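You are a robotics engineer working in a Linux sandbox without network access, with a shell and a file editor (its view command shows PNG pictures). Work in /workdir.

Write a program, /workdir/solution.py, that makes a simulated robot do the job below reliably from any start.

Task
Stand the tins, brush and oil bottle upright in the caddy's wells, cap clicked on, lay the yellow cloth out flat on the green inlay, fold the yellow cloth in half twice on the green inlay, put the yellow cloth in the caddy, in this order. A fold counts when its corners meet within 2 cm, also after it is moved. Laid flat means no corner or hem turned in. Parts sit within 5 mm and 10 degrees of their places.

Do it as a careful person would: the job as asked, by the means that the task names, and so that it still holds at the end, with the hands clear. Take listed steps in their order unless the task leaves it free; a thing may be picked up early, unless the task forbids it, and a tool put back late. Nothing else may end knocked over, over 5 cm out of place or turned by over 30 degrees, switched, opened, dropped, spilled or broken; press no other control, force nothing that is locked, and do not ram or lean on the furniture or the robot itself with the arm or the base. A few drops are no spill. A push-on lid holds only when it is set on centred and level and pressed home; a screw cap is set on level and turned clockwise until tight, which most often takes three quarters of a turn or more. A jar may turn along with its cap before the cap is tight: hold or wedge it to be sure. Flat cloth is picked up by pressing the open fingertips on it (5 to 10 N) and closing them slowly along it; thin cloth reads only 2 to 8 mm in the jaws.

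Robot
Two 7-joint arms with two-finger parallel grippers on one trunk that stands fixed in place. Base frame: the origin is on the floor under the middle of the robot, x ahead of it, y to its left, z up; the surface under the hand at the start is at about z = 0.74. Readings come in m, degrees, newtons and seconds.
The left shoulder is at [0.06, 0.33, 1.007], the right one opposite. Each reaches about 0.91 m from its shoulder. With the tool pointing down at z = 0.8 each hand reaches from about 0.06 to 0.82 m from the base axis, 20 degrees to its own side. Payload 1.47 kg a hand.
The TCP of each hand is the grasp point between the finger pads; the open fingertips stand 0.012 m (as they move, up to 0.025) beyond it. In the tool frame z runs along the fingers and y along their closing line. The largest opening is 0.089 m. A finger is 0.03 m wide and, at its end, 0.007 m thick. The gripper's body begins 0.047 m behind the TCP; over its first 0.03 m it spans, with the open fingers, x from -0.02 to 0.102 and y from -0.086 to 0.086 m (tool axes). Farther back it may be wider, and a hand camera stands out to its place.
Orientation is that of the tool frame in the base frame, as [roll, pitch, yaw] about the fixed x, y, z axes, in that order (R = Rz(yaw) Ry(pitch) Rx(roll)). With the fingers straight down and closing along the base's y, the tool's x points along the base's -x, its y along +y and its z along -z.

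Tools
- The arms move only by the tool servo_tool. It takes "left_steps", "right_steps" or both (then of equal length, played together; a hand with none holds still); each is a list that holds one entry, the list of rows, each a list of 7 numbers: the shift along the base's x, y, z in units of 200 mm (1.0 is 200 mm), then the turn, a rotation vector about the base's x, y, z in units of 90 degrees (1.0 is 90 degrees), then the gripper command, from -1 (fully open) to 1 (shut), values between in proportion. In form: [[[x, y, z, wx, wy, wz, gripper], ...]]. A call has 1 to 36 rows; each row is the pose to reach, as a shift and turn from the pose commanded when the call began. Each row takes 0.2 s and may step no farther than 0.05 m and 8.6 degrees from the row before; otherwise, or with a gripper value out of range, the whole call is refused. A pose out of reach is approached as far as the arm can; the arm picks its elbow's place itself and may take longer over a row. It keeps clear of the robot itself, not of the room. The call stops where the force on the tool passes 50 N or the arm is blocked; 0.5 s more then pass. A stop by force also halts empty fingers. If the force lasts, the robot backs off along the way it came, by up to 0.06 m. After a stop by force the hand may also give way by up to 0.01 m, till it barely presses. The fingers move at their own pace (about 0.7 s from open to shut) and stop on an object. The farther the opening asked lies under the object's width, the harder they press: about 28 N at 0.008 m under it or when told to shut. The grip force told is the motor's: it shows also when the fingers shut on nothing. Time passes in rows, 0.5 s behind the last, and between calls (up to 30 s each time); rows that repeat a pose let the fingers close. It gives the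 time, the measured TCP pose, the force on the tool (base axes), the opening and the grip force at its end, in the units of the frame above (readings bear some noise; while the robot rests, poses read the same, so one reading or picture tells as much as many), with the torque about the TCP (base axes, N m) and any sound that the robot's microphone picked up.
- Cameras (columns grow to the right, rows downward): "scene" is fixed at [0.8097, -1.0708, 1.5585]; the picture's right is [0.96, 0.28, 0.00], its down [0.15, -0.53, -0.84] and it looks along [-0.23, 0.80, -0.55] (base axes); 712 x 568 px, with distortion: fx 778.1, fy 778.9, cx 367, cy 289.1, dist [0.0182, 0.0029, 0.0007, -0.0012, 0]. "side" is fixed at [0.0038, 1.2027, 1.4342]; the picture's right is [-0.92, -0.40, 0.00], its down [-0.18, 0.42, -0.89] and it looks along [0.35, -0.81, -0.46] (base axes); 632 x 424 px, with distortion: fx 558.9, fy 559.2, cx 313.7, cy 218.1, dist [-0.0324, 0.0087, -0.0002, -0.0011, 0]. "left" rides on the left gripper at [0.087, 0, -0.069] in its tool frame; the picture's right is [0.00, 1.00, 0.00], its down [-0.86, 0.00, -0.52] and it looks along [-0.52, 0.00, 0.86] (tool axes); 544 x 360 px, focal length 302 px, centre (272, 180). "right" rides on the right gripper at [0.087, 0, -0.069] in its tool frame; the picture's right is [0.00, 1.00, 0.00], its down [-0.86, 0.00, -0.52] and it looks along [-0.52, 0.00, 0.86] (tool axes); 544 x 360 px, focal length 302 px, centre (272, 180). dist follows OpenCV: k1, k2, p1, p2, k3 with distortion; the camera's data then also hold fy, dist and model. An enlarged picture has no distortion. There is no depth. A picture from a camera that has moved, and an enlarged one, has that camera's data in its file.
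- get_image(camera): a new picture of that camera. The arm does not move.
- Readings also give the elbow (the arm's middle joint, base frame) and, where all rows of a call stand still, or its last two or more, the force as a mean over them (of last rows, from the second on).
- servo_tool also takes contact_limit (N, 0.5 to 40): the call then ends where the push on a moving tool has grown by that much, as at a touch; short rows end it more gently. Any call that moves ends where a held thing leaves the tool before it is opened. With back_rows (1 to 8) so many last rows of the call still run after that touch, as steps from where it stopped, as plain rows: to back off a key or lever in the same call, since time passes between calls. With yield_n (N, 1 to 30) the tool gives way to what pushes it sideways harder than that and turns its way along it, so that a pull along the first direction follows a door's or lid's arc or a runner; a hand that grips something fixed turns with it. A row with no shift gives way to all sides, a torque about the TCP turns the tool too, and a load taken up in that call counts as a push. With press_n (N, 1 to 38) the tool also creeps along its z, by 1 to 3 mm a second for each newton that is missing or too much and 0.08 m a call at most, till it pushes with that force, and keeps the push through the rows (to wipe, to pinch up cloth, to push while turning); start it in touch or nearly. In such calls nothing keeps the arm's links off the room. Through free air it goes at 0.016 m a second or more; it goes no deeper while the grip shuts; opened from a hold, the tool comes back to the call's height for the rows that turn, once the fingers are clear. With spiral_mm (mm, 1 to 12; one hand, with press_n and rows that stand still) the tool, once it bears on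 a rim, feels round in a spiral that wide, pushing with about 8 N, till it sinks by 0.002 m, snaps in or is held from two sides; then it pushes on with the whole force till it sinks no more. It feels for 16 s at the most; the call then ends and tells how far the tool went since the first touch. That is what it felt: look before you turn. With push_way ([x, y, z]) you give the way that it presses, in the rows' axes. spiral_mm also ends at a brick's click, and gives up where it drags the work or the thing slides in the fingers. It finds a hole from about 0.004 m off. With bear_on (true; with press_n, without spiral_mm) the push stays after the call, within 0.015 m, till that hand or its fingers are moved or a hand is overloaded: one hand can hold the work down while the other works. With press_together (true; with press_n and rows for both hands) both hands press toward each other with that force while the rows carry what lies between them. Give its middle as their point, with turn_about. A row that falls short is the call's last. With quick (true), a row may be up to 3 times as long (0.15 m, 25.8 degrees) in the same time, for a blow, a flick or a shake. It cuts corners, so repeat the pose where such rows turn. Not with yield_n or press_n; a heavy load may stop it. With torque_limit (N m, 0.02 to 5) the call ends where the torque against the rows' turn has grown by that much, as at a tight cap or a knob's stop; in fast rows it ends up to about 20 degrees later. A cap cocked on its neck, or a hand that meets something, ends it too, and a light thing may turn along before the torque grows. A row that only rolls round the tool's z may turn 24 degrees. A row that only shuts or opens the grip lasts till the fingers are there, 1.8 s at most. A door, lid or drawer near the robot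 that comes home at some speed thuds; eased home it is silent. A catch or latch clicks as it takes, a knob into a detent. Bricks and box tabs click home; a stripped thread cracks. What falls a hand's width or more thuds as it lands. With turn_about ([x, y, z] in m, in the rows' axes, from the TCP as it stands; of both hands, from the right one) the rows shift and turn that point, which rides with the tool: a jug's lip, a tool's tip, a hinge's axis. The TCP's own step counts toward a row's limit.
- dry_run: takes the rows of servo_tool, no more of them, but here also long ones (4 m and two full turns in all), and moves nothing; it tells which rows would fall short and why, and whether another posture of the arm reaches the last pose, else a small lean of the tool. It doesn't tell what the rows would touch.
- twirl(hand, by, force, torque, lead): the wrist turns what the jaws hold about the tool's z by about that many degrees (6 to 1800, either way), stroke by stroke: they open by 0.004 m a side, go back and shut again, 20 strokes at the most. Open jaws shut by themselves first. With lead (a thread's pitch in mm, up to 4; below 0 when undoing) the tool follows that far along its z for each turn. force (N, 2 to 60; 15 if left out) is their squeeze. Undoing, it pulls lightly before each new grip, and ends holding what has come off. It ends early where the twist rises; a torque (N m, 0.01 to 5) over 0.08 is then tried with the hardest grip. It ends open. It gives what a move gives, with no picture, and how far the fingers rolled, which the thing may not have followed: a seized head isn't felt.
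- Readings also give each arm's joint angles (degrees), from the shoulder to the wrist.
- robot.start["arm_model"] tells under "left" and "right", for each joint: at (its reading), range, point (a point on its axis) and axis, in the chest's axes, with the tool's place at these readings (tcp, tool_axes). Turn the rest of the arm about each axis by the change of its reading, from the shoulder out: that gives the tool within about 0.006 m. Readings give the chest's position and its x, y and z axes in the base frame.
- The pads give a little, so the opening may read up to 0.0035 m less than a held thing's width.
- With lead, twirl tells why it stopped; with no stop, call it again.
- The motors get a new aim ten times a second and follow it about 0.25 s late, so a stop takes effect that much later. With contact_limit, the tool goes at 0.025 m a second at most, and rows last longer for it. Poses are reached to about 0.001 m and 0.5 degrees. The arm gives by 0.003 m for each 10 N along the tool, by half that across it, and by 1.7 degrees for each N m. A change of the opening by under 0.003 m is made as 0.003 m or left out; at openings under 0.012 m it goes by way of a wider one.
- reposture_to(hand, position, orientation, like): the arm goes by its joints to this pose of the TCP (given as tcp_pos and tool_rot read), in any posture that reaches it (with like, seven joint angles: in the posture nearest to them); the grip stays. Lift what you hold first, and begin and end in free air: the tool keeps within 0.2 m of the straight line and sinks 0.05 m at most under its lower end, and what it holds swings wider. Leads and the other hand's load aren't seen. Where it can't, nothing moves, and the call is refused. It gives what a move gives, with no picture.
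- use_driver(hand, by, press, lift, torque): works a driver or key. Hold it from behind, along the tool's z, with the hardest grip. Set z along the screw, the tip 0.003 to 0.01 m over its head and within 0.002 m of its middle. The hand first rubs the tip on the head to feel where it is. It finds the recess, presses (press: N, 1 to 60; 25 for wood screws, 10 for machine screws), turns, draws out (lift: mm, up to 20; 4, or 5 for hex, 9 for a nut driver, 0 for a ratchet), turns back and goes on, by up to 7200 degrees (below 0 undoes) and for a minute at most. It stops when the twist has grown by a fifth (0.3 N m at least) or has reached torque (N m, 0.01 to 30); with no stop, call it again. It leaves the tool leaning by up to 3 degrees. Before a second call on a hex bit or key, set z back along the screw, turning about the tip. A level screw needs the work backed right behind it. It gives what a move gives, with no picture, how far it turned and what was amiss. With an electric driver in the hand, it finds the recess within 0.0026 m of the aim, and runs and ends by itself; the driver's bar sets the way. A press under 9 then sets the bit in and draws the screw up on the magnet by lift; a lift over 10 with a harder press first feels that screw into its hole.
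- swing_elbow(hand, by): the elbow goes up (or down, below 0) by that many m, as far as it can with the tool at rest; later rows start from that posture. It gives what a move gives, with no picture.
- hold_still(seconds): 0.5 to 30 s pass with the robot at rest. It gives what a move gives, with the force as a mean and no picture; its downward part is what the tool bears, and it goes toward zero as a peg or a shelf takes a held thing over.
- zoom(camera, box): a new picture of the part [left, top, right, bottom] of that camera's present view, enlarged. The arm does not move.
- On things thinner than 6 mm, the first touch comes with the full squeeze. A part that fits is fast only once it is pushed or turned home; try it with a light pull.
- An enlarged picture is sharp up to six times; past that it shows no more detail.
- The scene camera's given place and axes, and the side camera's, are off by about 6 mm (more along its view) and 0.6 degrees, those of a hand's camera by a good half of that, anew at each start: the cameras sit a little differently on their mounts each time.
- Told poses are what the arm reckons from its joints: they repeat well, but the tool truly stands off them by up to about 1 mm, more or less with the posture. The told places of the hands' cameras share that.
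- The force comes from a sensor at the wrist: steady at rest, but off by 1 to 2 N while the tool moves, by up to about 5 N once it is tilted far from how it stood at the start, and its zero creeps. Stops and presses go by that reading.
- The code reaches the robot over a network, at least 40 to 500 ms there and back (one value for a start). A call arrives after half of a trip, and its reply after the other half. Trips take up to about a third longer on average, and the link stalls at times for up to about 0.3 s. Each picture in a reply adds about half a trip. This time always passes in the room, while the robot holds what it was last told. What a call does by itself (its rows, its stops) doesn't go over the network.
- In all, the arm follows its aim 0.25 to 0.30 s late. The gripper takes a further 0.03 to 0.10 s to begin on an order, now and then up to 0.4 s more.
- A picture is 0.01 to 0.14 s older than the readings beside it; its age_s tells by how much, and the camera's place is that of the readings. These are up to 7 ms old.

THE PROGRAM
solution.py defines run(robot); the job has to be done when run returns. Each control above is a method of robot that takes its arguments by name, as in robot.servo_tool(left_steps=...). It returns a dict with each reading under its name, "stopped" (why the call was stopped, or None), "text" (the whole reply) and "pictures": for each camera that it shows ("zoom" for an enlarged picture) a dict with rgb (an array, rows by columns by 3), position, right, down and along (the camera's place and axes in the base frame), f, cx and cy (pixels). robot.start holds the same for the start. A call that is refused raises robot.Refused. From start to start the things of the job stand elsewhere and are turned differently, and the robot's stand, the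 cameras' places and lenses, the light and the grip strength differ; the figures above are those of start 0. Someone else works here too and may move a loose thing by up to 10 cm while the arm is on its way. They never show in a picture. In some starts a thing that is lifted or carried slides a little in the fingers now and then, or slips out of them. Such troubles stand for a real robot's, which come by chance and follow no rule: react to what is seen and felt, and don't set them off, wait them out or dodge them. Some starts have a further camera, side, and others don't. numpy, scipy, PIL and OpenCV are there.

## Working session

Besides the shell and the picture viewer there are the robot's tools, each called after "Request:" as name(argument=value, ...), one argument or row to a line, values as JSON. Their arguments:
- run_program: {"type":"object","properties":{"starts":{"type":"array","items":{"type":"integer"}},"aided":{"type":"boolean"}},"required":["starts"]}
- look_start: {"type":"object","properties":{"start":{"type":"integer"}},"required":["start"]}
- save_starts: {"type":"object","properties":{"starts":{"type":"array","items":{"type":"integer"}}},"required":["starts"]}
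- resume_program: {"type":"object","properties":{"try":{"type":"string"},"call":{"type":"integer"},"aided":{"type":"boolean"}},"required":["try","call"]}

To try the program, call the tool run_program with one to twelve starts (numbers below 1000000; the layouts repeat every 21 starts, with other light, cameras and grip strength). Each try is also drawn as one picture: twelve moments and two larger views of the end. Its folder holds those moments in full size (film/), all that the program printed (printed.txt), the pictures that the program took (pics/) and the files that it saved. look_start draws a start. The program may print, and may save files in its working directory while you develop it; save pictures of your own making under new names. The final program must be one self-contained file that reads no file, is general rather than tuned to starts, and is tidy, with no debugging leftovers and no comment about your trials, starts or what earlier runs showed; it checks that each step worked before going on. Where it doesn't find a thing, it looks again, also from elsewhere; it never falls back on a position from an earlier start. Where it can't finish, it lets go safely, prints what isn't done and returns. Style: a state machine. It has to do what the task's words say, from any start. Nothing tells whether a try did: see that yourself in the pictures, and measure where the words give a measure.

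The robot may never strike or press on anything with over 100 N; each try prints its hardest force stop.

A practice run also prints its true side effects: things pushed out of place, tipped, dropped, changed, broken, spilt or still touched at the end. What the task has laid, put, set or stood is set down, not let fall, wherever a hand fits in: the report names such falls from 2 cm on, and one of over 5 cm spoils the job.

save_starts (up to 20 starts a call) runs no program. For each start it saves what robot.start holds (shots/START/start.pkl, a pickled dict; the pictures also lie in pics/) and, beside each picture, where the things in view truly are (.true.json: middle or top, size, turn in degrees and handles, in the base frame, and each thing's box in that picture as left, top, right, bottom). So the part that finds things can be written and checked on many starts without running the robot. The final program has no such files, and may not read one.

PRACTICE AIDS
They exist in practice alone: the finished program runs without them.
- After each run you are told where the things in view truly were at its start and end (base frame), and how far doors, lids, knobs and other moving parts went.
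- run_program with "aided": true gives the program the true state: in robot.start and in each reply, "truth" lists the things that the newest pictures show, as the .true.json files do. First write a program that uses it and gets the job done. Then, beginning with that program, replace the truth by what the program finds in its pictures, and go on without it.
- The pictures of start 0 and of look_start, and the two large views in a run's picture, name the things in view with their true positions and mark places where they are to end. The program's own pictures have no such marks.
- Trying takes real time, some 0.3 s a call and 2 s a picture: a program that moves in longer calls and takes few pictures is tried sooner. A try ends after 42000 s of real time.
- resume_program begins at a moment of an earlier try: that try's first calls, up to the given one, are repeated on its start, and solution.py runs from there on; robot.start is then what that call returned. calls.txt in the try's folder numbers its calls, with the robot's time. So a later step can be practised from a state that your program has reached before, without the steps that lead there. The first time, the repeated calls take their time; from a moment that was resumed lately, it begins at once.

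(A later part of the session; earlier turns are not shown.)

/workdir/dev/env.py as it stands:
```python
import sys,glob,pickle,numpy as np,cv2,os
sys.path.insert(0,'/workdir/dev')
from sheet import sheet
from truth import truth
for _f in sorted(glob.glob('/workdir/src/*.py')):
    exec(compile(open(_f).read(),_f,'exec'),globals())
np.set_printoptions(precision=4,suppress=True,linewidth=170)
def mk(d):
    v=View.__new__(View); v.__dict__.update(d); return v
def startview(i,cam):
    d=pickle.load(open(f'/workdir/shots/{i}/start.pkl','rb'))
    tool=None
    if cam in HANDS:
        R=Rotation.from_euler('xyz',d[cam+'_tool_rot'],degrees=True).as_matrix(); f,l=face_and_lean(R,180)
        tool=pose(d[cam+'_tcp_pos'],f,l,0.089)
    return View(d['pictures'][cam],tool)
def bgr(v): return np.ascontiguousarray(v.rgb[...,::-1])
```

```bash
cd /workdir && cat src/10_motion.py src/20_camera.py
```

```text
import collections
import functools
import itertools

import cv2
import numpy as np
from scipy import ndimage
from scipy.spatial.transform import Rotation

# ----------------------------------------------------------------------------
# Geometry of the robot
#
# A hand pose is the vector [x, y, z, face, lean_x, lean_y, opening]: the TCP,
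# the azimuth of the camera's side of the hand, the lean of the fingers from
# straight down (degrees, toward where they point) and the jaws' opening.
# ----------------------------------------------------------------------------

HANDS = ("left", "right")
SIDE = {"left": 1, "right": -1}
SHOULDER = {h: np.array([0.06, 0.33 * SIDE[h], 1.007]) for h in HANDS}
WIDE = 0.089
PAD = 0.0147
REACH = 0.632
UP = np.array([0.0, 0.0, 1.0])
CAMERA_MOUNT = np.array([0.087, 0.0, -0.069])


class Trouble(Exception):
    """A step did not work out; the state machine decides what comes next."""


def norm(v):
    return float(np.linalg.norm(v))


def unit(v):
    v = np.asarray(v, float)
    return v / (np.linalg.norm(v) + 1e-12)


def heading(degrees):
    return np.array([np.cos(np.radians(degrees)), np.sin(np.radians(degrees))])


def azimuth(v):
    return float(np.degrees(np.arctan2(v[1], v[0])))


def wrap(degrees, period=360.0):
    return (degrees + period / 2) % period - period / 2


def across(v):
    return np.array([-v[1], v[0]])


def at(xy, z):
    return np.array([xy[0], xy[1], z], float)


def pose(p, face=0.0, lean=(0.0, 0.0), opening=WIDE):
    """A hand pose. A single number as lean tips the fingers toward the camera's side."""
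    if np.isscalar(lean):
        lean = lean * heading(face)
    return np.array([p[0], p[1], p[2], face, lean[0], lean[1], opening], float)


def moved(q, by=(0.0, 0.0, 0.0), z=None, opening=None):
    q = np.array(q, float)
    q[:3] += by
    if z is not None:
        q[2] = z
    if opening is not None:
        q[6] = opening
    return q


def lean_matrix(lean):
    return Rotation.from_rotvec([lean[1], -lean[0], 0.0], degrees=True).as_matrix()


def axes(q):
    """The tool's axes (columns) in the base frame."""
    c, s = heading(q[3])
    return lean_matrix(q[4:6]) @ np.array([[c, s, 0.0], [s, -c, 0.0], [0.0, 0.0, -1.0]])


def face_and_lean(frame, near):
    z = frame[:, 2]
    lean = unit(z[:2]) * np.degrees(np.arccos(np.clip(-z[2], -1, 1)))
    face = azimuth(lean_matrix(lean).T @ frame[:, 0])
    return near + wrap(face - near), lean


def outward(hand, p):
    return azimuth(np.asarray(p)[:2] - SHOULDER[hand][:2])


def wrist(hand, q):
    z = axes(q)[:, 2]
    flange = q[:3] - 0.247 * z
    d = at(heading(outward(hand, flange)), -0.15)
    return flange - 0.076 * unit(d - (d @ z) * z)


def in_reach(hand, q):
    return (norm(wrist(hand, q) - SHOULDER[hand]) < REACH
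            and abs(q[3] - outward(hand, q)) < 160)


def tip_length(opening):
    """How far the fingertips stand beyond the TCP."""
    return 0.025 - 0.0131 * ((opening - 0.017) / 0.072) ** 2


def by_tip(hand, tip, face, lean=(0.0, 0.0)):
    """The pose that has the shut fingertips at a point, leaned on away from the shoulder until it is in reach."""
    q = pose(tip, face, lean, 0.0)
    while True:
        q[:3] = tip - tip_length(0.0) * axes(q)[:, 2]
        if norm(wrist(hand, q) - SHOULDER[hand]) < REACH - 0.004 or norm(q[4:6]) > 80:
            return q
        q[4:6] += heading(outward(hand, tip))


@functools.lru_cache(maxsize=256)
def hand_model(opening):
    """Spheres (x, y, z, radius in the tool's axes) that trace the fingers and cover the rest of the hand."""
    half, tip = opening / 2, tip_length(opening)
    parts = []
    for s in (-1, 1):
        for back, thick in ((0, 0.007), (0.011, 0.01), (0.023, 0.013), (0.036, 0.016)):
            parts += [(x, s * (half + y), tip - back, 0) for x in (-PAD, -PAD / 2, 0, PAD / 2, PAD) for y in (0, thick)]
        parts += [(0, s * (half + 0.016), tip - 0.05, 0.016), (0, s * (half + 0.026), -0.062, 0.019),
                  (0, s * 0.022, -0.077, 0.03), (0, s * 0.015, -0.115, 0.04)]
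    parts += [(0, 0, -z, 0.048) for z in (0.16, 0.2, 0.24, 0.28)]
    parts += [(*CAMERA_MOUNT, 0.02), (0.06, 0, -0.1, 0.014), (-0.053, 0, -0.112, 0.03)]
    return np.array(parts)


def hand_spheres(q):
    model = hand_model(round(q[6], 3))
    return q[:3] + model[:, :3] @ axes(q).T, model[:, 3]


def lowest(q):
    centres, radii = hand_spheres(q)
    return (centres[:, 2] - radii).min()


def strain(hand, q):
    """How awkward a pose is for the arm; infinite if it is out of reach."""
    if not in_reach(hand, q):
        return np.inf
    span = norm(wrist(hand, q) - SHOULDER[hand])
    back = -q[4:6] @ heading(outward(hand, q))
    return (max(0, span - 0.57) * 15 + max(0, 0.33 - span) * 15 + max(0, back) / 25
            + max(0, abs(q[3] - outward(hand, q)) - 120) / 40)


def pose_of(hand, p, frame, opening):
    face, lean = face_and_lean(frame, outward(hand, p))
    return pose(p, face, lean, opening)


def arm_spheres(hand, q):
    """The hand and the forearm, with the elbow taken to be up."""
    centres, radii = hand_spheres(q)
    w = wrist(hand, q)
    span = min(norm(w - SHOULDER[hand]), 0.645)
    along = unit(w - SHOULDER[hand])
    a = (span ** 2 + 0.298 ** 2 - 0.351 ** 2) / (2 * span)
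    elbow = SHOULDER[hand] + a * along + np.sqrt(max(0.298 ** 2 - a ** 2, 0)) * unit(UP - along[2] * along)
    forearm = np.linspace(w, elbow, 8)
    return np.vstack([centres, forearm]), np.concatenate([radii, np.full(8, 0.055)])


def gap_between(a, b):
    distance = np.linalg.norm(a[0][:, None] - b[0][None], axis=2)
    return float((distance - a[1][:, None] - b[1][None]).min())


def arms_gap(left, right):
    return gap_between(arm_spheres("left", left), arm_spheres("right", right))


class Arms:
    """Moves the hands along straight pieces between poses and keeps the last readings."""

    def __init__(self, robot):
        self.robot = robot
        self.readings = robot.start
        self.snaps = 0
        self.opening = {h: 0.0 if robot.start[h + "_finger_force"] > 4 else robot.start[h + "_width"]
                        for h in HANDS}

    def call(self, name, **arguments):
        try:
            reply = getattr(self.robot, name)(**arguments)
        except self.robot.Refused as refusal:
            raise Trouble(f"{name} was refused: {refusal}") from None
        if "left_tcp_pos" in reply:
            self.readings = reply
            self.snaps += any("heard" in line and "snap" in line for line in reply["text"].splitlines())
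        return reply

    def read(self, hand, name):
        return np.array(self.readings[f"{hand}_{name}"], float)

    def width(self, hand):
        return float(self.read(hand, "width"))

    def force(self, hand):
        return self.read(hand, "wrist_force")

    def frame(self, hand):
        return Rotation.from_euler("xyz", self.read(hand, "tool_rot"), degrees=True).as_matrix()

    def pose(self, hand):
        p = self.read(hand, "tcp_pos")
        roll = self.read(hand, "joint angles")[6]
        near = azimuth(p - self.read(hand, "elbow")) + SIDE[hand] * roll
        face, lean = face_and_lean(self.frame(hand), near)
        return pose(p, face, lean, self.opening[hand])

    def rows(self, ways, step, turn):
        """Cuts the ways of one or both hands into rows that they play together."""
        last = {h: self.pose(h) for h in ways}
        rows = {h: [] for h in ways}
        for goals in zip(*ways.values()):
            count = 1
            for h, q in zip(ways, goals):
                d = q - last[h]
                count = max(count, int(np.ceil(norm(d[:3]) / step)),
                            int(np.ceil((abs(d[3]) + norm(d[4:6])) / turn)))
            for h, q in zip(ways, goals):
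                rows[h] += [last[h] + (q - last[h]) * k / count for k in range(1, count + 1)]
                last[h] = q
        return rows

    def steps(self, hand, rows):
        """The rows in the servo's units; each turn is told the way round that follows on from the last."""
        p, frame = self.read(hand, "tcp_pos"), self.frame(hand)
        steps, last = [], np.zeros(3)
        for q in rows:
            turn = Rotation.from_matrix(axes(q) @ frame.T).as_rotvec(degrees=True)
            last = min(turn, turn - 360 * unit(turn), key=lambda t: norm(t - last))
            steps.append([float(v) for v in (*(q[:3] - p) / 0.2, *last / 90, np.clip(1 - 2 * q[6] / WIDE, -1, 1))])
        return [steps]

    def move(self, ways, step=0.045, turn=7.0, **options):
        """Plays ways ({hand: [poses]}); returns why it was stopped, or None."""
        rows = self.rows(ways, step, turn)
        total, done = len(next(iter(rows.values()))), 0
        while done < total:
            count = min(36, total - done)
            for h in rows:
                start = self.pose(h)
                swing = [abs(q[3] - start[3]) + norm(q[4:6] - start[4:6]) for q in rows[h][done:done + count]]
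                count = min([count] + [max(k, 1) for k, s in enumerate(swing) if s > 125])
            part = {h: rows[h][done:done + count] for h in rows}
            reply = self.call("servo_tool", **{h + "_steps": self.steps(h, part[h]) for h in part}, **options)
            for h in part:
                self.opening[h] = part[h][-1][6]
            done += count
            if reply["stopped"]:
                return reply["stopped"]
            if done < total and any(norm(self.read(h, "tcp_pos") - part[h][-1][:3]) > 0.004 for h in part):
                if any(norm(self.read(h, "tcp_pos") - part[h][-1][:3]) > 0.03 for h in part):
                    return "fell short"
                rows, done = self.rows({h: rows[h][done:] for h in rows}, step * 1.02, turn * 1.02), 0
                total = len(next(iter(rows.values())))
        return None

    def go(self, ways, slack=0.012, **options):
        """A move through free air that has to arrive."""
        stopped = self.move(ways, **options)
        for h, way in ways.items():
            q = self.pose(h)
            if norm(q[:3] - way[-1][:3]) > slack or norm(q[3:6] - way[-1][3:6]) > 8:
                raise Trouble(f"the {h} hand did not arrive ({stopped or 'out of reach'})")

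    def can_follow(self, hand, way):
        """Whether the robot's own check finds all of the way in reach."""
        for coarse in (1, 1.5, 2, 3):
            rows = self.rows({hand: way}, 0.1 * coarse, 25 * coarse)[hand]
            if len(rows) <= 36:
                break
        return "every row is in reach" in self.call("dry_run", **{hand + "_steps": self.steps(hand, rows)})["text"]

    def shift(self, hand, by=(0.0, 0.0, 0.0), opening=None, **options):
        return self.move({hand: [moved(self.pose(hand), by, opening=opening)]}, **options)


# ----------------------------------------------------------------------------
# Pictures
# ----------------------------------------------------------------------------

class View:
    """A picture together with the place of its camera."""

    def __init__(self, picture, tool=None, correction=None, grey=None):
        self.rgb = np.ascontiguousarray(picture["rgb"])
        self.grey = usual_grey(self.rgb) if grey is None else grey
        self.position = np.array(picture["position"], float)
        self.axes = np.array([picture["right"], picture["down"], picture["along"]], float).T
        self.focal = np.array([picture["f"], picture.get("fy", picture["f"])], float)
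        self.centre = np.array([picture["cx"], picture["cy"]], float) - 0.5
        self.distortion = np.array(picture.get("dist", np.zeros(5)), float)
        self.tool = tool
        self.told = self.position, self.axes
        if correction is not None:
            self.correct(correction)

    def correct(self, correction):
        """Applies a shift and a turn, both in the camera's own axes, to its told place."""
        position, frame = self.told
        self.position = position + frame @ correction[:3]
        self.axes = frame @ Rotation.from_rotvec(correction[3:6]).as_matrix()

    def project(self, points):
        local = (np.asarray(points, float) - self.position) @ self.axes
        xy = local[..., :2] / np.maximum(local[..., 2:], 1e-4)
        if self.distortion.any():
            k1, k2, p1, p2, k3 = self.distortion
            x, y = np.clip(xy[..., 0], -1.2, 1.2), np.clip(xy[..., 1], -1.2, 1.2)
            r2 = x * x + y * y
            radial = 1 + r2 * (k1 + r2 * (k2 + r2 * k3))
            xy = np.stack([x * radial + 2 * p1 * x * y + p2 * (r2 + 2 * x * x),
                           y * radial + p1 * (r2 + 2 * y * y) + 2 * p2 * x * y], -1)
        return xy * self.focal + self.centre

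    def rays(self, pixels):
        xy = (np.asarray(pixels, float) - self.centre) / self.focal
        if self.distortion.any():
            xy = cv2.undistortPoints(xy.reshape(-1, 1, 2), np.eye(3), self.distortion).reshape(xy.shape)
        return np.concatenate([xy, np.ones_like(xy[..., :1])], -1) @ self.axes.T

    def on_level(self, pixels, z):
        """Where the pixels' rays meet the height z."""
        rays = self.rays(pixels)
        return self.position + rays * ((z - self.position[2]) / np.minimum(rays[..., 2:], -1e-3))

    def shows(self, points, margin=0):
        u = self.project(points)
        height, width = self.rgb.shape[:2]
        return ((u[..., 0] > margin) & (u[..., 0] < width - 1 - margin)
                & (u[..., 1] > margin) & (u[..., 1] < height - 1 - margin))

    def sees(self, points):
        """Which points are in the picture and not behind the camera's own fingers."""
        return self.shows(points, 3) & (self.sample(self.clear, points) > 0.99)

    def sample(self, image, points):
        """The values of an image of this view's size where the points appear."""
        u = np.clip(self.project(points), -9, 9999).astype(np.float32)
        if u.ndim == 2:
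            u = np.vstack([u, [(0, 0)]]).astype(np.float32)[None]
            return cv2.remap(image, u, None, cv2.INTER_LINEAR)[0, :-1]
        return cv2.remap(image, u, None, cv2.INTER_LINEAR)

    def tones(self):
        return cv2.GaussianBlur(self.rgb.astype(np.float32), (0, 0), 0.9) / np.float32(self.rgb.mean() + 10)

    def colours(self):
        """How far each pixel is of each named colour (0 to 1), with the table's colour taken as grey."""
        r, g, b, light = shares(self.rgb * (100 / self.grey))
        light = light / 100
        plain = ramp(np.abs(r - g), 0.07, 0.04) * ramp(np.abs(r - b - 0.02), 0.1, 0.06)
        maps = {"red": ramp(r - g, 0.15, 0.25),
                "yellow": ramp(r - b, 0.1, 0.2) * ramp(r - g, 0.22, 0.16) * ramp(r - g, -0.02, 0.03),
                "cream": plain * ramp(light + 8 * (r - b), 1.45, 1.95),
                "black": plain * ramp(light, 0.75, 0.5),
                "steel": plain * ramp(light, 0.5, 0.8),
                "tan": ramp(r - b, 0.05, 0.1) * ramp(r - b, 0.28, 0.22) * ramp(r - g, 0.0, 0.03),
                "blue": ramp(b - r, 0.12, 0.2) * ramp(b - g, 0.05, 0.11),
                "teal": ramp(b - r, 0.06, 0.11) * ramp(g - r, 0.04, 0.08) * ramp(b - g, 0.08, 0.05),
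                "green": ramp(g - r, 0.03, 0.08) * ramp(g - b, 0.015, 0.045)}
        return {name: (image * self.clear).astype(np.float32) for name, image in maps.items()}

    def clear(self):
        """1 in the picture, but 0 where a hand camera's own fingers may hide the room."""
        mask = np.zeros(self.rgb.shape[:2], np.uint8)
        if self.tool is not None:
            half, tip = self.tool[6] / 2, tip_length(self.tool[6])
            for s in (-1, 1):
                for ys, zs in (((half - 0.003, half + 0.014), (tip + 0.002, -0.03)),
                               ((half - 0.003, half + 0.035), (tip - 0.036, -0.055))):
                    box = np.array([(x, s * y, z) for x in (-0.018, 0.018) for y in ys for z in zs])
                    u = self.project(self.tool[:3] + box @ axes(self.tool).T)
                    cv2.fillConvexPoly(mask, cv2.convexHull(np.round(u).astype(np.int32)), 1)
        return 1 - cv2.dilate(mask, disc(1)).astype(np.float32)


class Plan:
    """A level grid on the table onto which pictures are laid; its rows run along x, its columns along y."""

    def __init__(self, low, high, cell):
        self.low, self.cell = np.array(low, float), cell
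        self.shape = tuple(np.round((np.array(high) - self.low) / cell).astype(int))

    def points(self, z):
        i, j = np.indices(self.shape)
        return np.stack([self.low[0] + i * self.cell, self.low[1] + j * self.cell, np.full(self.shape, z)], -1)

    def place(self, index):
        return self.low + np.asarray(index, float) * self.cell

    def index(self, xy):
        return (np.asarray(xy, float)[..., :2] - self.low) / self.cell

    def value(self, image, xy):
        index = np.moveaxis(np.atleast_2d(self.index(xy)), -1, 0)
        return ndimage.map_coordinates(np.asarray(image, np.float32), index, order=1)

    def lay(self, view, z):
        """The picture laid onto the height z, and where it is valid."""
        points = self.points(z)
        return view.sample(view.rgb, points), view.sees(points)


class Eyes:
    """Takes pictures, with each camera's mounting error taken out as far as it is known."""

    def __init__(self, arms):
        self.arms = arms
        self.correction = {}
        self.grey = {}

    def view(self, camera, picture):
        tool = moved(self.arms.pose(camera), opening=self.arms.width(camera)) if camera in HANDS else None
        return View(picture, tool, self.correction.get(camera), self.grey.get(camera))

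    def look(self, camera):
        return self.view(camera, self.arms.call("get_image", camera=camera)["pictures"][camera])

    def zoom(self, camera, whole, points):
        """An enlarged picture of the part of the view `whole` that holds the points."""
        height, width = whole.rgb.shape[:2]
        u = whole.project(points)
        size = np.clip(max(np.ptp(u[:, 0]) / width, np.ptp(u[:, 1]) / height), 1 / 6, 1)
        half = size * np.array([width, height]) / 2
        middle = np.clip((u.min(0) + u.max(0)) / 2, half, np.array([width, height]) - half)
        box = [int(round(v)) for v in (*(middle - half), *(middle + half))]
        return self.view(camera, self.arms.call("zoom", camera=camera, box=box)["pictures"]["zoom"])


def viewing(target, distance, face=0.0, slant=0.0, opening=WIDE):
    """The hand pose whose camera looks at the target; with no slant it looks straight down,
    with a positive one it stands off to the camera's side of the hand."""
    q = pose((0, 0, 0), face, 31.1 - slant, opening)
    frame = axes(q)
    along = frame @ np.array([-0.517, 0.0, 0.856])
    q[:3] = np.asarray(target, float) - distance * along - frame @ CAMERA_MOUNT
    return q


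def shares(rgb, blur=0.8):
    """Each colour's share of a pixel's brightness, and that brightness."""
    image = cv2.GaussianBlur(rgb.astype(np.float32), (0, 0), blur) if blur else rgb.astype(np.float32)
    total = image.sum(-1) + 6
    return image[..., 0] / total, image[..., 1] / total, image[..., 2] / total, total / 3


def ramp(x, low, high):
    return np.clip((x - low) / (high - low), 0, 1)


def usual_grey(rgb):
    """The middle colour of a picture's paler, nearly colourless pixels."""
    r, g, b, light = shares(rgb)
    tint = np.abs(r - g) + np.abs(b - g) + (light < np.percentile(light, 30))
    return np.maximum(np.median(rgb[tint <= np.percentile(tint, 25)], axis=0), 1.0)


def pieces(mask, least=1):
    """The connected pieces of a mask, largest first."""
    count, labels, stats, _ = cv2.connectedComponentsWithStats(mask.astype(np.uint8))
    order = sorted(range(1, count), key=lambda k: -stats[k, cv2.CC_STAT_AREA])
    return [labels == k for k in order[:12] if stats[k, cv2.CC_STAT_AREA] >= least]


def disc(radius):
    return cv2.getStructuringElement(cv2.MORPH_ELLIPSE, (2 * radius + 1, 2 * radius + 1))


def opened(mask, radius):
    return cv2.morphologyEx(mask.astype(np.uint8), cv2.MORPH_OPEN, disc(radius)) > 0


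def closed(mask, radius):
    return cv2.morphologyEx(mask.astype(np.uint8), cv2.MORPH_CLOSE, disc(radius)) > 0


def outline(mask):
    """The outer border of a mask as (row, column) points."""
    borders, _ = cv2.findContours(mask.astype(np.uint8), cv2.RETR_EXTERNAL, cv2.CHAIN_APPROX_NONE)
    return max(borders, key=len)[:, 0, ::-1].astype(float)
```

Request:
run_program(
  starts=[15,1,10,14,5,20],
  aided=true,
)

```text
start 15: the program ran to its end; ended at 115 s after 51 calls; force stops 0; side effects: none; picture: runs/011_start15/film.png
truly, at the start (base frame, m): polish tin middle [0.492, -0.148, 0.762], turned 144.0 degrees; wax tin middle [0.476, -0.256, 0.762], turned 124.0 degrees; oil bottle middle [0.539, -0.287, 0.782], turned -90.0 degrees; dusting brush middle [0.614, -0.024, 0.748], turned -13.0 degrees; black bottle cap middle [0.487, -0.362, 0.749], turned -146.0 degrees; yellow cloth middle [0.659, 0.06, 0.761], its own corners [[0.604, 0.106, 0.741], [0.542, 0.06, 0.757], [0.719, -0.008, 0.741], [0.669, 0.098, 0.773]], 19% lying open; green inlay top [0.738, 0.277, 0.74], turned -90.0 degrees; caddy top [0.698, -0.188, 0.745], turned -90.0 degrees; caddy middle [0.698, -0.22, 0.753], turned -90.0 degrees
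truly, at the end (base frame, m): polish tin middle [0.492, -0.148, 0.762], turned 144.0 degrees; wax tin middle [0.476, -0.256, 0.762], turned 124.0 degrees; oil bottle middle [0.539, -0.287, 0.782], turned -90.0 degrees; dusting brush middle [0.694, -0.385, 0.748], turned 55.0 degrees; black bottle cap middle [0.487, -0.362, 0.749], turned -146.0 degrees; yellow cloth middle [0.873, 0.054, 0.752], its own corners [[0.878, 0.151, 0.741], [0.789, 0.128, 0.741], [0.887, -0.054, 0.742], [0.736, -0.003, 0.741]], 28% lying open; green inlay top [0.738, 0.277, 0.74], turned -90.0 degrees; caddy top [0.711, -0.2, 0.745], turned -94.0 degrees; caddy middle [0.709, -0.232, 0.753], turned -94.0 degrees; blue t-shirt middle [0.645, 0.432, 0.762], its own corners (two of the hem, then the upper outer ends) [[0.594, 0.409, 0.743], [0.649, 0.438, 0.742], [0.677, 0.37, 0.741], [0.601, 0.547, 0.741]], the middle of its top edge [0.69, 0.467, 0.742], 22% lying open
the left hand did not arrive (out of reach)
end 305

start 1: the program ran to its end; ended at 388 s after 170 calls; force stops 0; side effects: none; picture: runs/011_start1/film.png
truly, at the start (base frame, m): polish tin middle [0.452, -0.123, 0.762], turned -169.0 degrees; wax tin middle [0.474, -0.237, 0.762], turned -139.0 degrees; oil bottle middle [0.457, -0.323, 0.782], turned -27.0 degrees; dusting brush middle [0.471, 0.048, 0.748], turned 33.0 degrees; black bottle cap middle [0.405, -0.233, 0.749], turned 4.0 degrees; yellow cloth middle [0.657, 0.104, 0.759], its own corners [[0.609, 0.146, 0.741], [0.543, 0.116, 0.759], [0.728, 0.013, 0.743], [0.719, 0.21, 0.745]], 24% lying open; green inlay top [0.688, 0.327, 0.74], turned -90.0 degrees; caddy top [0.648, -0.138, 0.745], turned -90.0 degrees;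 blue t-shirt middle [0.594, 0.482, 0.762], its own corners (two of the hem, then the upper outer ends) [[0.544, 0.459, 0.743], [0.599, 0.488, 0.742], [0.627, 0.42, 0.741], [0.551, 0.597, 0.741]], the middle of its top edge [0.64, 0.517, 0.742], 22% lying open; caddy middle [0.648, -0.17, 0.753], turned -90.0 degrees
truly, at the end (base frame, m): polish tin middle [0.452, -0.123, 0.762], turned -169.0 degrees; wax tin middle [0.474, -0.237, 0.762], turned -139.0 degrees; oil bottle middle [0.457, -0.323, 0.782], turned -27.0 degrees; dusting brush middle [0.645, -0.332, 0.748], turned -74.0 degrees; black bottle cap middle [0.405, -0.233, 0.749], turned 4.0 degrees; yellow cloth middle [0.645, -0.139, 0.75], its own corners [[0.545, -0.067, 0.747], [0.548, -0.065, 0.746], [0.579, -0.066, 0.746], [0.58, -0.063, 0.766]], 25% lying open; green inlay top [0.688, 0.327, 0.74], turned -90.0 degrees; caddy top [0.649, -0.138, 0.745], turned -90.0 degrees; caddy middle [0.648, -0.171, 0.753], turned -90.0 degrees; blue t-shirt middle [0.595, 0.482, 0.762], its own corners (two of the hem, then the upper outer ends) [[0.544, 0.459, 0.743], [0.599, 0.488, 0.742], [0.628, 0.42, 0.741], [0.551, 0.597, 0.741]], the middle of its top edge [0.64, 0.517, 0.742], 22% lying open
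rounds 4 True 675
end 1093

start 10: the program ran to its end; ended at 247 s after 106 calls; force stops 0; side effects: none; picture: runs/011_start10/film.png
truly, at the start (base frame, m): polish tin middle [0.365, -0.255, 0.762], turned -76.0 degrees; wax tin middle [0.352, -0.366, 0.762], turned -102.0 degrees; oil bottle middle [0.304, -0.251, 0.782], turned 91.0 degrees; dusting brush middle [0.396, -0.068, 0.748], turned 34.0 degrees; black bottle cap middle [0.313, -0.44, 0.749], turned 115.0 degrees; yellow cloth middle [0.548, 0.031, 0.762], its own corners [[0.48, 0.063, 0.741], [0.43, 0.006, 0.751], [0.61, -0.048, 0.741], [0.533, 0.08, 0.772]], 19% lying open; green inlay top [0.588, 0.177, 0.74], turned -90.0 degrees; caddy top [0.548, -0.288, 0.745], turned -90.0 degrees; caddy middle [0.548, -0.32, 0.753], turned -90.0 degrees; blue t-shirt middle [0.495, 0.332, 0.762], its own corners (two of the hem, then the upper outer ends) [[0.444, 0.309, 0.743], [0.499, 0.338, 0.742], [0.527, 0.27, 0.741], [0.451, 0.447, 0.741]], the middle of its top edge [0.54, 0.367, 0.742], 22% lying open
truly, at the end (base frame, m): polish tin middle [0.365, -0.255, 0.762], turned -76.0 degrees; wax tin middle [0.352, -0.366, 0.762], turned -102.0 degrees; oil bottle middle [0.304, -0.251, 0.782], turned 91.0 degrees; dusting brush middle [0.546, -0.486, 0.748], turned 34.0 degrees; black bottle cap middle [0.313, -0.44, 0.749], turned 115.0 degrees; yellow cloth middle [0.619, 0.012, 0.744], its own corners [[0.393, -0.072, 0.752], [0.467, 0.005, 0.741], [0.749, 0.13, 0.764], [0.737, -0.138, 0.745]], 65% lying open; green inlay top [0.588, 0.177, 0.74], turned -90.0 degrees; caddy top [0.548, -0.288, 0.745], turned -90.0 degrees; caddy middle [0.548, -0.32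, 0.753], turned -90.0 degrees; blue t-shirt middle [0.495, 0.332, 0.762], its own corners (two of the hem, then the upper outer ends) [[0.444, 0.309, 0.743], [0.499, 0.338, 0.742], [0.527, 0.27, 0.741], [0.451, 0.447, 0.741]], the middle of its top edge [0.54, 0.367, 0.742], 22% lying open
the right hand did not arrive (out of reach)
end 775

start 14: the program ran to its end; ended at 209 s after 92 calls; force stops 0; side effects: none; picture: runs/011_start14/film.png
truly, at the start (base frame, m): polish tin middle [0.397, -0.172, 0.762], turned -141.0 degrees; wax tin middle [0.399, -0.354, 0.762], turned -179.0 degrees; oil bottle middle [0.41, -0.415, 0.782], turned -35.0 degrees; dusting brush middle [0.403, 0.003, 0.748], turned -14.0 degrees; black bottle cap middle [0.346, -0.107, 0.749], turned -164.0 degrees; yellow cloth middle [0.527, 0.048, 0.76], its own corners [[0.459, 0.07, 0.741], [0.447, -0.049, 0.748], [0.57, -0.025, 0.741], [0.535, 0.195, 0.751]], 22% lying open; green inlay top [0.638, 0.227, 0.74], turned -90.0 degrees; caddy top [0.598, -0.238, 0.745], turned -90.0 degrees; caddy middle [0.598, -0.271, 0.753], turned -90.0 degrees; blue t-shirt middle [0.545, 0.382, 0.762], its own corners (two of the hem, then the upper outer ends) [[0.494, 0.359, 0.743], [0.549, 0.388, 0.742], [0.577, 0.32, 0.741], [0.501, 0.497, 0.741]], the middle of its top edge [0.59, 0.417, 0.742], 22% lying open
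truly, at the end (base frame, m): polish tin middle [0.397, -0.172, 0.762], turned -141.0 degrees; wax tin middle [0.399, -0.354, 0.762], turned -179.0 degrees; oil bottle middle [0.41, -0.415, 0.782], turned -35.0 degrees; dusting brush middle [0.599, -0.437, 0.748], turned 0.0 degrees; black bottle cap middle [0.439, -0.19, 0.749], turned -90.0 degrees; yellow cloth middle [0.579, 0.021, 0.742], its own corners [[0.764, 0.187, 0.759], [0.798, -0.084, 0.741], [0.391, -0.148, 0.741], [0.375, 0.056, 0.745]], 89% lying open; green inlay top [0.638, 0.227, 0.74], turned -90.0 degrees; caddy top [0.598, -0.238, 0.745], turned -90.0 degrees; caddy middle [0.598, -0.271, 0.753], turned -90.0 degrees
the left hand did not arrive (out of reach)
end 556

start 5: the program ran to its end; ended at 294 s after 129 calls; force stops 0; side effects: none; picture: runs/011_start5/film.png
truly, at the start (base frame, m): polish tin middle [0.492, -0.244, 0.762], turned -87.0 degrees; wax tin middle [0.459, -0.33, 0.762], turned -12.0 degrees; oil bottle middle [0.525, -0.349, 0.782], turned 143.0 degrees; dusting brush middle [0.5, -0.144, 0.748], turned 35.0 degrees; black bottle cap middle [0.504, -0.458, 0.749], turned 160.0 degrees; yellow cloth middle [0.699, 0.022, 0.756], its own corners [[0.645, 0.07, 0.741], [0.58, 0.041, 0.757], [0.754, -0.099, 0.743], [0.743, 0.064, 0.742]], 23% lying open; green inlay top [0.738, 0.177, 0.74], turned -90.0 degrees; caddy top [0.698, -0.288, 0.745], turned -90.0 degrees; caddy middle [0.698, -0.32, 0.753], turned -90.0 degrees
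truly, at the end (base frame, m): polish tin middle [0.492, -0.244, 0.762], turned -87.0 degrees; wax tin middle [0.459, -0.33, 0.762], turned -12.0 degrees; oil bottle middle [0.525, -0.349, 0.782], turned 143.0 degrees; dusting brush middle [0.695, -0.484, 0.748], turned -31.0 degrees; black bottle cap middle [0.504, -0.458, 0.749], turned 160.0 degrees; yellow cloth middle [0.698, -0.25, 0.757], its own corners [[0.596, -0.231, 0.746], [0.598, -0.225, 0.748], [0.803, -0.114, 0.745], [0.742, -0.097, 0.741]], 31% lying open; green inlay top [0.738, 0.177, 0.74], turned -90.0 degrees; caddy top [0.698, -0.288, 0.745], turned -90.0 degrees; caddy middle [0.698, -0.32, 0.753], turned -90.0 degrees; blue t-shirt middle [0.645, 0.332, 0.762], its own corners (two of the hem, then the upper outer ends) [[0.594, 0.309, 0.743], [0.649, 0.338, 0.742], [0.679, 0.27, 0.741], [0.601, 0.447, 0.741]], the middle of its top edge [0.69, 0.367, 0.742], 22% lying open
rounds 2 True 389
end 801

start 20: the program ran to its end; ended at 144 s after 66 calls; force stops 0; side effects: none; picture: runs/011_start20/film.png
truly, at the start (base frame, m): polish tin middle [0.336, -0.2, 0.762], turned 108.0 degrees; wax tin middle [0.317, -0.286, 0.762], turned -179.0 degrees; oil bottle middle [0.387, -0.314, 0.782], turned -77.0 degrees; dusting brush middle [0.469, -0.08, 0.748], turned -9.0 degrees; black bottle cap middle [0.307, -0.386, 0.749], turned 92.0 degrees; yellow cloth middle [0.635, 0.002, 0.758], its own corners [[0.563, 0.061, 0.741], [0.508, 0.003, 0.755], [0.723, -0.069, 0.744], [0.689, 0.071, 0.752]], 27% lying open; green inlay top [0.588, 0.227, 0.74], turned -90.0 degrees; caddy top [0.548, -0.238, 0.745], turned -90.0 degrees; caddy middle [0.548, -0.27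, 0.753], turned -90.0 degrees; blue t-shirt middle [0.495, 0.382, 0.762], its own corners (two of the hem, then the upper outer ends) [[0.444, 0.359, 0.743], [0.499, 0.388, 0.742], [0.527, 0.32, 0.741], [0.451, 0.497, 0.741]], the middle of its top edge [0.54, 0.417, 0.742], 22% lying open
truly, at the end (base frame, m): polish tin middle [0.336, -0.2, 0.762], turned 108.0 degrees; wax tin middle [0.317, -0.286, 0.762], turned -179.0 degrees; oil bottle middle [0.387, -0.314, 0.782], turned -77.0 degrees; dusting brush middle [0.544, -0.436, 0.748], turned 79.0 degrees; black bottle cap middle [0.307, -0.386, 0.749], turned 92.0 degrees; yellow cloth middle [0.637, -0.01, 0.748], its own corners [[0.455, 0.153, 0.752], [0.735, 0.176, 0.754], [0.635, -0.148, 0.786], [0.709, -0.081, 0.748]], 57% lying open; green inlay top [0.588, 0.227, 0.74], turned -90.0 degrees; caddy top [0.548, -0.238, 0.745], turned -90.0 degrees; caddy middle [0.548, -0.27, 0.753], turned -90.0 degrees; blue t-shirt middle [0.495, 0.382, 0.762], its own corners (two of the hem, then the upper outer ends) [[0.444, 0.359, 0.743], [0.499, 0.388, 0.742], [0.527, 0.32, 0.741], [0.451, 0.497, 0.741]], the middle of its top edge [0.54, 0.417, 0.742], 22% lying open
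the left hand did not arrive (out of reach)
end 375
```

```bash
cd /workdir && for s in 15 10 14 20; do echo == $s; tail -n 9 runs/011_start$s/log.txt | cut -c1-420; done
```

```text
== 15
   kept 3 round1
   sheet 0.0348 [0.209 0.245] [[0.275, 0.065], [0.37, 0.291], [0.563, 0.21], [0.468, -0.016]] [1.0, 1.0, 0.0, 0.4]
   choose 3.37 22 [([0.787, 0.131], 1.0), ([0.735, -0.002], 1.0)]
#50 servo_tool t=114.8 real4  n18 L[0.7702, 0.1191, 0.9539][-43, 19, -18] F[-0.3, -0.4, -0.7] w0.0628 g0.1 n18 R[0.6031, -0.1364, 0.9492][42, 7, 14] F[0.0, 0.0, 0.0] w0.0628 g0.1 | right hand out of reach, approached as far as the arm can: row 10 (row 10: joint 6, 7 at its end (1 is at the shoulder); short by 0.019 m and 2.0 degrees) hardest press of base, trunk or arm so far: 4
TROUBLE the left hand did not arrive (out of reach)
#51 get_image t=None real1 {'camera': 'scene'}
   kept 4 s_trouble
   CLOTH trouble [[0.878, 0.151, 0.741], [0.789, 0.128, 0.741], [0.887, -0.054, 0.742], [0.736, -0.003, 0.741]] 0.28 0.796 sides [0.092 0.207 0.159 0.209]
      tips [[0.7773, 0.1123, 0.9339], [0.6056, -0.1312, 0.9277]] [0.0628, 0.0628]
== 10
      tips [[0.7059, 0.1136, 0.7473], [0.7054, -0.1283, 0.7439]] [0.0031, 0.0029]
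#103 servo_tool t=240.7 real11  n1 L[0.7058, 0.1129, 0.7726][34, 0, 0] F[0.0, -0.2, 0.1] w0.0144 g0.0 n1 R[0.7049, -0.1292, 0.7684][93, 0, 0] F[-0.2, -0.7, 0.8] w0.0137 g0.0
#104 servo_tool t=242.6 real8  n5 L[0.7483, 0.1156, 0.8142][34, 4, -1] F[0.1, 0.0, -0.4] w0.0204 g0.1 n5 R[0.749, -0.1285, 0.8181][93, 4, 1] F[0.0, -0.3, -0.1] w0.0197 g0.0
#105 servo_tool t=247.0 real5  n19 L[0.7465, 0.1159, 0.9408][34, 4, -1] F[0.1, -0.1, -0.3] w0.0204 g0.1 n19 R[0.3836, -0.3646, 1.0673][6, 0, 0] F[-0.1, -0.6, 0.2] w0.0845 g0.1 | left hand out of reach, approached as far as the arm can: row 18 (row 18: the arm is stretched; short by 0.005 m and 0.0 degrees)
TROUBLE the right hand did not arrive (out of reach)
#106 get_image t=None real1 {'camera': 'scene'}
   kept 12 s_trouble
   CLOTH trouble [[0.393, -0.072, 0.752], [0.467, 0.005, 0.741], [0.749, 0.13, 0.764], [0.737, -0.138, 0.745]] 0.65 0.764 sides [0.107 0.309 0.269 0.35 ]
      tips [[0.7483, 0.1154, 0.9159], [0.3837, -0.3646, 1.0554]] [0.0204, 0.0845]
== 14
   kept 9 round3
   sheet 0.1079 [0.414 0.286] [[0.036, -0.021], [-0.003, 0.262], [0.408, 0.318], [0.447, 0.035]] [1.0, 0.5, 0.7, 0.8]
   choose 3.87 -98 [([0.394, -0.147], 1.0), ([0.792, -0.093], 0.45)]
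#91 servo_tool t=208.9 real4  n18 L[0.4119, -0.1264, 0.8852][5, 18, 1] F[0.3, 0.4, -0.2] w0.0464 g0.1 n18 R[0.7752, -0.0791, 0.8744][50, 11, 14] F[0.2, -0.5, -0.5] w0.0456 g0.1 | left hand out of reach, approached as far as the arm can: row 15 (row 15: the arm would meet the other arm; short by 0.012 m and 0.0 degrees)
TROUBLE the left hand did not arrive (out of reach)
#92 get_image t=None real1 {'camera': 'scene'}
   kept 10 s_trouble
   CLOTH trouble [[0.764, 0.187, 0.759], [0.798, -0.084, 0.741], [0.391, -0.148, 0.741], [0.375, 0.056, 0.745]] 0.89 0.761 sides [0.274 0.412 0.205 0.411]
      tips [[0.4191, -0.126, 0.8635], [0.7796, -0.0737, 0.8526]] [0.0464, 0.0456]
== 20
      tips [[0.7013, 0.1632, 0.7433], [0.7026, -0.0797, 0.7461]] [0.0022, 0.0037]
#63 servo_tool t=138.2 real5  n1 L[0.7008, 0.1631, 0.7678][-90, 0, 0] F[-0.1, 0.4, -0.1] w0.0137 g0.1 n1 R[0.7016, -0.0798, 0.7683][-89, 0, 0] F[0.3, -0.1, 1.4] w0.0137 g0.0
#64 servo_tool t=140.1 real6  n5 L[0.7464, 0.1637, 0.8193][-90, 1, 0] F[0.2, 0.3, -0.4] w0.0196 g0.1 n5 R[0.7454, -0.0798, 0.8208][-89, 6, 2] F[-0.6, -0.1, 0.4] w0.0196 g0.1
#65 servo_tool t=144.2 real3  n18 L[0.7447, 0.1636, 0.9357][-90, 1, 0] F[-0.3, 0.3, -0.3] w0.0196 g0.1 n18 R[0.4101, -0.3402, 1.0526][-12, 1, 0] F[-0.3, 0.4, -0.5] w0.0795 g0.1 | left hand out of reach, approached as far as the arm can: row 16 (row 16: the arm is stretched; short by 0.005 m and 0.0 degrees)
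TROUBLE the left hand did not arrive (out of reach)
#66 get_image t=None real1 {'camera': 'scene'}
   kept 6 s_trouble
   CLOTH trouble [[0.455, 0.153, 0.752], [0.735, 0.176, 0.754], [0.635, -0.148, 0.786], [0.709, -0.081, 0.748]] 0.57 0.788 sides [0.281 0.341 0.107 0.345]
      tips [[0.7452, 0.1634, 0.9107], [0.4103, -0.3401, 1.0407]] [0.0196, 0.0795]
```

```bash
cd /workdir && cat dev/kv.py; cat src/55_scout.py; python dev/kv.py 'runs/011_start*' '(round|fold_|tray)' 8 250
```

```text
"""kv.py RUNGLOB TAGREGEX cols cell : sheet of kept pictures"""
exec(open('/workdir/dev/env.py').read())
import re
def loadk(f):
    (vs,o),t=pickle.load(open(f,'rb')); return [mk(v) for v in vs],o,t
def render(f,cell=0.002,marks=True):
    vs,(x0,y0),t=loadk(f)
    if '_j_' in f:
        return cv2.resize(bgr(vs[0])[:,92:452],(int(0.5/cell),)*2,interpolation=cv2.INTER_AREA)
    if '_s_' in f:
        v=vs[0]; pts=np.array([[x0+x,y0+y,z] for x in (-0.1,0.45) for y in (-0.1,0.36) for z in (0.66,1.1)])
        u=v.project(pts); a=np.maximum(u.min(0).astype(int),0); b=u.max(0).astype(int)
        im=bgr(v)[a[1]:b[1],a[0]:b[0]]; s=0.5/cell/max(im.shape[:2])*1.0
        return cv2.resize(im,None,fx=s,fy=s,interpolation=cv2.INTER_AREA)
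    plan=Plan((x0-0.05,y0-0.05),(x0+0.45,y0+0.45),cell)
    im=np.zeros((*plan.shape,3),np.uint8)
    for v in vs[::-1]:
        l,ok=plan.lay(v,0.742); im[ok]=l[ok][:,::-1]
    if t and marks:
        for k,c in enumerate(t['own_corners']):
            p=plan.index(vs[0].on_level(vs[0].project(c),0.742))
            cv2.circle(im,(int(p[1]),int(p[0])),3,(255,0,255) if k<2 else (255,255,0),1)
    return np.ascontiguousarray(im[::-1,::-1])
if __name__=='__main__':
    F=[];L=[]
    for d in sorted(glob.glob(f'/workdir/runs/{sys.argv[1]}')):
        for f in sorted(glob.glob(d+'/k*.pkl')):
            if re.search(sys.argv[2],os.path.basename(f)):
                F.append(render(f,float(sys.argv[4]) if len(sys.argv)>4 else 0.002)); L.append(d.split('start')[-1]+':'+os.path.basename(f)[1:-4])
    sheet(F,int(sys.argv[3]) if len(sys.argv)>3 else 7,'/workdir/dev/a.png',1,L)


# ----------------------------------------------------------------------------
# Looking about with the hands' cameras
# ----------------------------------------------------------------------------

class Scout:
    PARKED = {"left": pose((0.36, 0.38, 1.08)), "right": pose((0.36, -0.38, 1.08))}
    LOOKOUTS = (((0.55, -0.27), 90), ((0.47, -0.2), 0), ((0.42, -0.33), -90),
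                ((0.5, 0.0), 60), ((0.72, -0.3), 0), ((0.7, 0.0), 20))
    MOUNTING = (0.003, 0.003, 0.006, 0.006, 0.006, 0.006)

    def __init__(self, arms, eyes, room):
        self.arms, self.eyes, self.room = arms, eyes, room

    def travel(self, goals, height=0.11, via=None):
        """Takes one or both hands to poses, over the top of everything on the table."""
        def raised(q):
            return moved(q, UP * max(0, self.room.table + height - lowest(q)))

        starts = {h: self.arms.pose(h) for h in goals}
        stations = [{h: raised(poses[h]) for h in goals} for poses in (starts, via, goals) if poses]
        way = stations[:1] * 2 if any(stations[0][h][2] > starts[h][2] + 0.005 for h in goals) else []
        for a, b in zip(stations, stations[1:]):
            count = max(int(max(norm(b[h][:3] - a[h][:3]) / 0.13, norm(b[h][3:6] - a[h][3:6]) / 40)) + 1 for h in goals)
            way += [{h: raised(a[h] + (b[h] - a[h]) * k / count) for h in goals} for k in range(1, count + 1)]
        if any(stations[-1][h][2] > goals[h][2] for h in goals):
            way += [stations[-1], goals]
        self.arms.go({h: [poses[h] for poses in way] for h in goals})

    def park(self, *hands):
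        self.travel({h: self.PARKED[h] for h in hands})

    def view_of(self, hand, target, distance, slants=(0, -15, -30), faces=range(-135, 136, 15)):
        """Goes to the handiest pose that looks at the target and takes a picture; None if there is none."""
        now, options = self.arms.pose(hand), []
        for (rank, slant), face in itertools.product(enumerate(slants), faces):
            q = viewing(target, distance, wrap(face), slant)
            q[2] += max(0, self.room.table + 0.105 - lowest(q))
            options.append((strain(hand, q) + rank + abs(q[3] - now[3]) / 400 + abs(q[3]) / 300, q))
        for _, q in sorted((o for o in options if o[0] < np.inf), key=lambda o: o[0])[:3]:
            try:
                self.travel({hand: q})
            except Trouble:
                continue
            return self.eyes.look(hand)
        return None

    def lookout(self, k):
        xy, face = self.LOOKOUTS[k]
        return self.view_of("right", at(xy, self.room.table), 0.48, (0,), (face, face / 2))

    def find_caddy(self):
        """Looks until the caddy shows; returns it with the picture."""
        for k in range(len(self.LOOKOUTS)):
            view = self.lookout(k)
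            caddy = view and Caddy.find(view, self.room.table, self.room.stowed)
            if caddy:
                return caddy, view
        raise Trouble("the caddy was not found")

    def measure_caddy(self):
        """Measures the caddy's place from several sides; the first time, also the table's height
        and the right camera's mounting error."""
        room = self.room
        caddy, first = self.find_caddy()
        views = [self.view_of("right", caddy.point(0, -0.07), 0.27, slants, faces)
                 for slants, faces in (((31, 15), (130, 110)), ((0,), (0,)), ((31, 15), (-130, -110)))]
        views = [first] + [view for view in views if view]
        known = "right" in self.eyes.correction
        spread = None if known else (0.014, 0.014, 0.008, 0.05) + self.MOUNTING
        caddy, share, correction = caddy.fit(views, 0.014, room.stowed, spread)
        log('   caddy', caddy.top, caddy.yaw, share, correction)
        if share < 0.5 or len(views) < 3:
            raise Trouble("the views of the caddy do not agree")
        room.set_caddy(caddy)
        if not known:
            room.table = caddy.top[2] - caddy.HEIGHT
            self.adjust("right", correction, first)

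    def calibrate_left(self):
        """Learns the left camera's mounting error from views of the caddy."""
        caddy = self.room.caddy
        faces = outward("left", caddy.top) + np.array([0, -15, 15])
        views = [self.view_of("left", caddy.point(0, 0.03), distance, (-20, -30, -40, -50), faces)
                 for distance in (0.45, 0.3)]
        views = [view for view in views if view]
        if views:
            _, share, correction = caddy.fit(views, 0.014, self.room.stowed, (0.0002,) * 4 + self.MOUNTING)
            log('   left', len(views), share, correction)
            if share > 0.3:
                return self.adjust("left", correction, views[0])
        raise Trouble("the left camera does not find the caddy where the right one did")

    def adjust(self, hand, correction, view):
        """Keeps a camera's mounting error, and the colour that it gives the table beside the caddy."""
        caddy = self.room.caddy
        beside = np.array([caddy.point(x, y, -caddy.HEIGHT) for x in (-0.2, -0.17, -0.145, 0.145, 0.17, 0.2)
                           for y in np.linspace(-0.12, 0.12, 13)])
        self.eyes.grey[hand] = np.median(view.sample(view.rgb, beside[view.sees(beside)]), axis=0)
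        self.eyes.correction[hand] = correction

    def caddy_stands(self, view, least=0.45, slack=0.003):
        """Whether the picture shows the caddy where it was measured."""
        caddy, share, _ = self.room.caddy.fit([view], 0.004, self.room.stowed)
        log('   caddy check', np.round((caddy.top - self.room.caddy.top) * 1000, 1), round(caddy.yaw - self.room.caddy.yaw, 2), round(share, 2))
        return share > least and norm(caddy.top - self.room.caddy.top) < slackTraceback (most recent call last):
  File "/workdir/dev/kv.py", line 30, in <module>
    sheet(F,int(sys.argv[3]) if len(sys.argv)>3 else 7,'/workdir/dev/a.png',1,L)
    ~~~~~^^^^^^^^^^^^^^^^^^^^^^^^^^^^^^^^^^^^^^^^^^^^^^^^^^^^^^^^^^^^^^^^^^^^^^^
  File "/workdir/dev/sheet.py", line 10, in sheet
    h=max(i.shape[0] for i in ims);w=max(i.shape[1] for i in ims)
ValueError: max() iterable argument is empty
```

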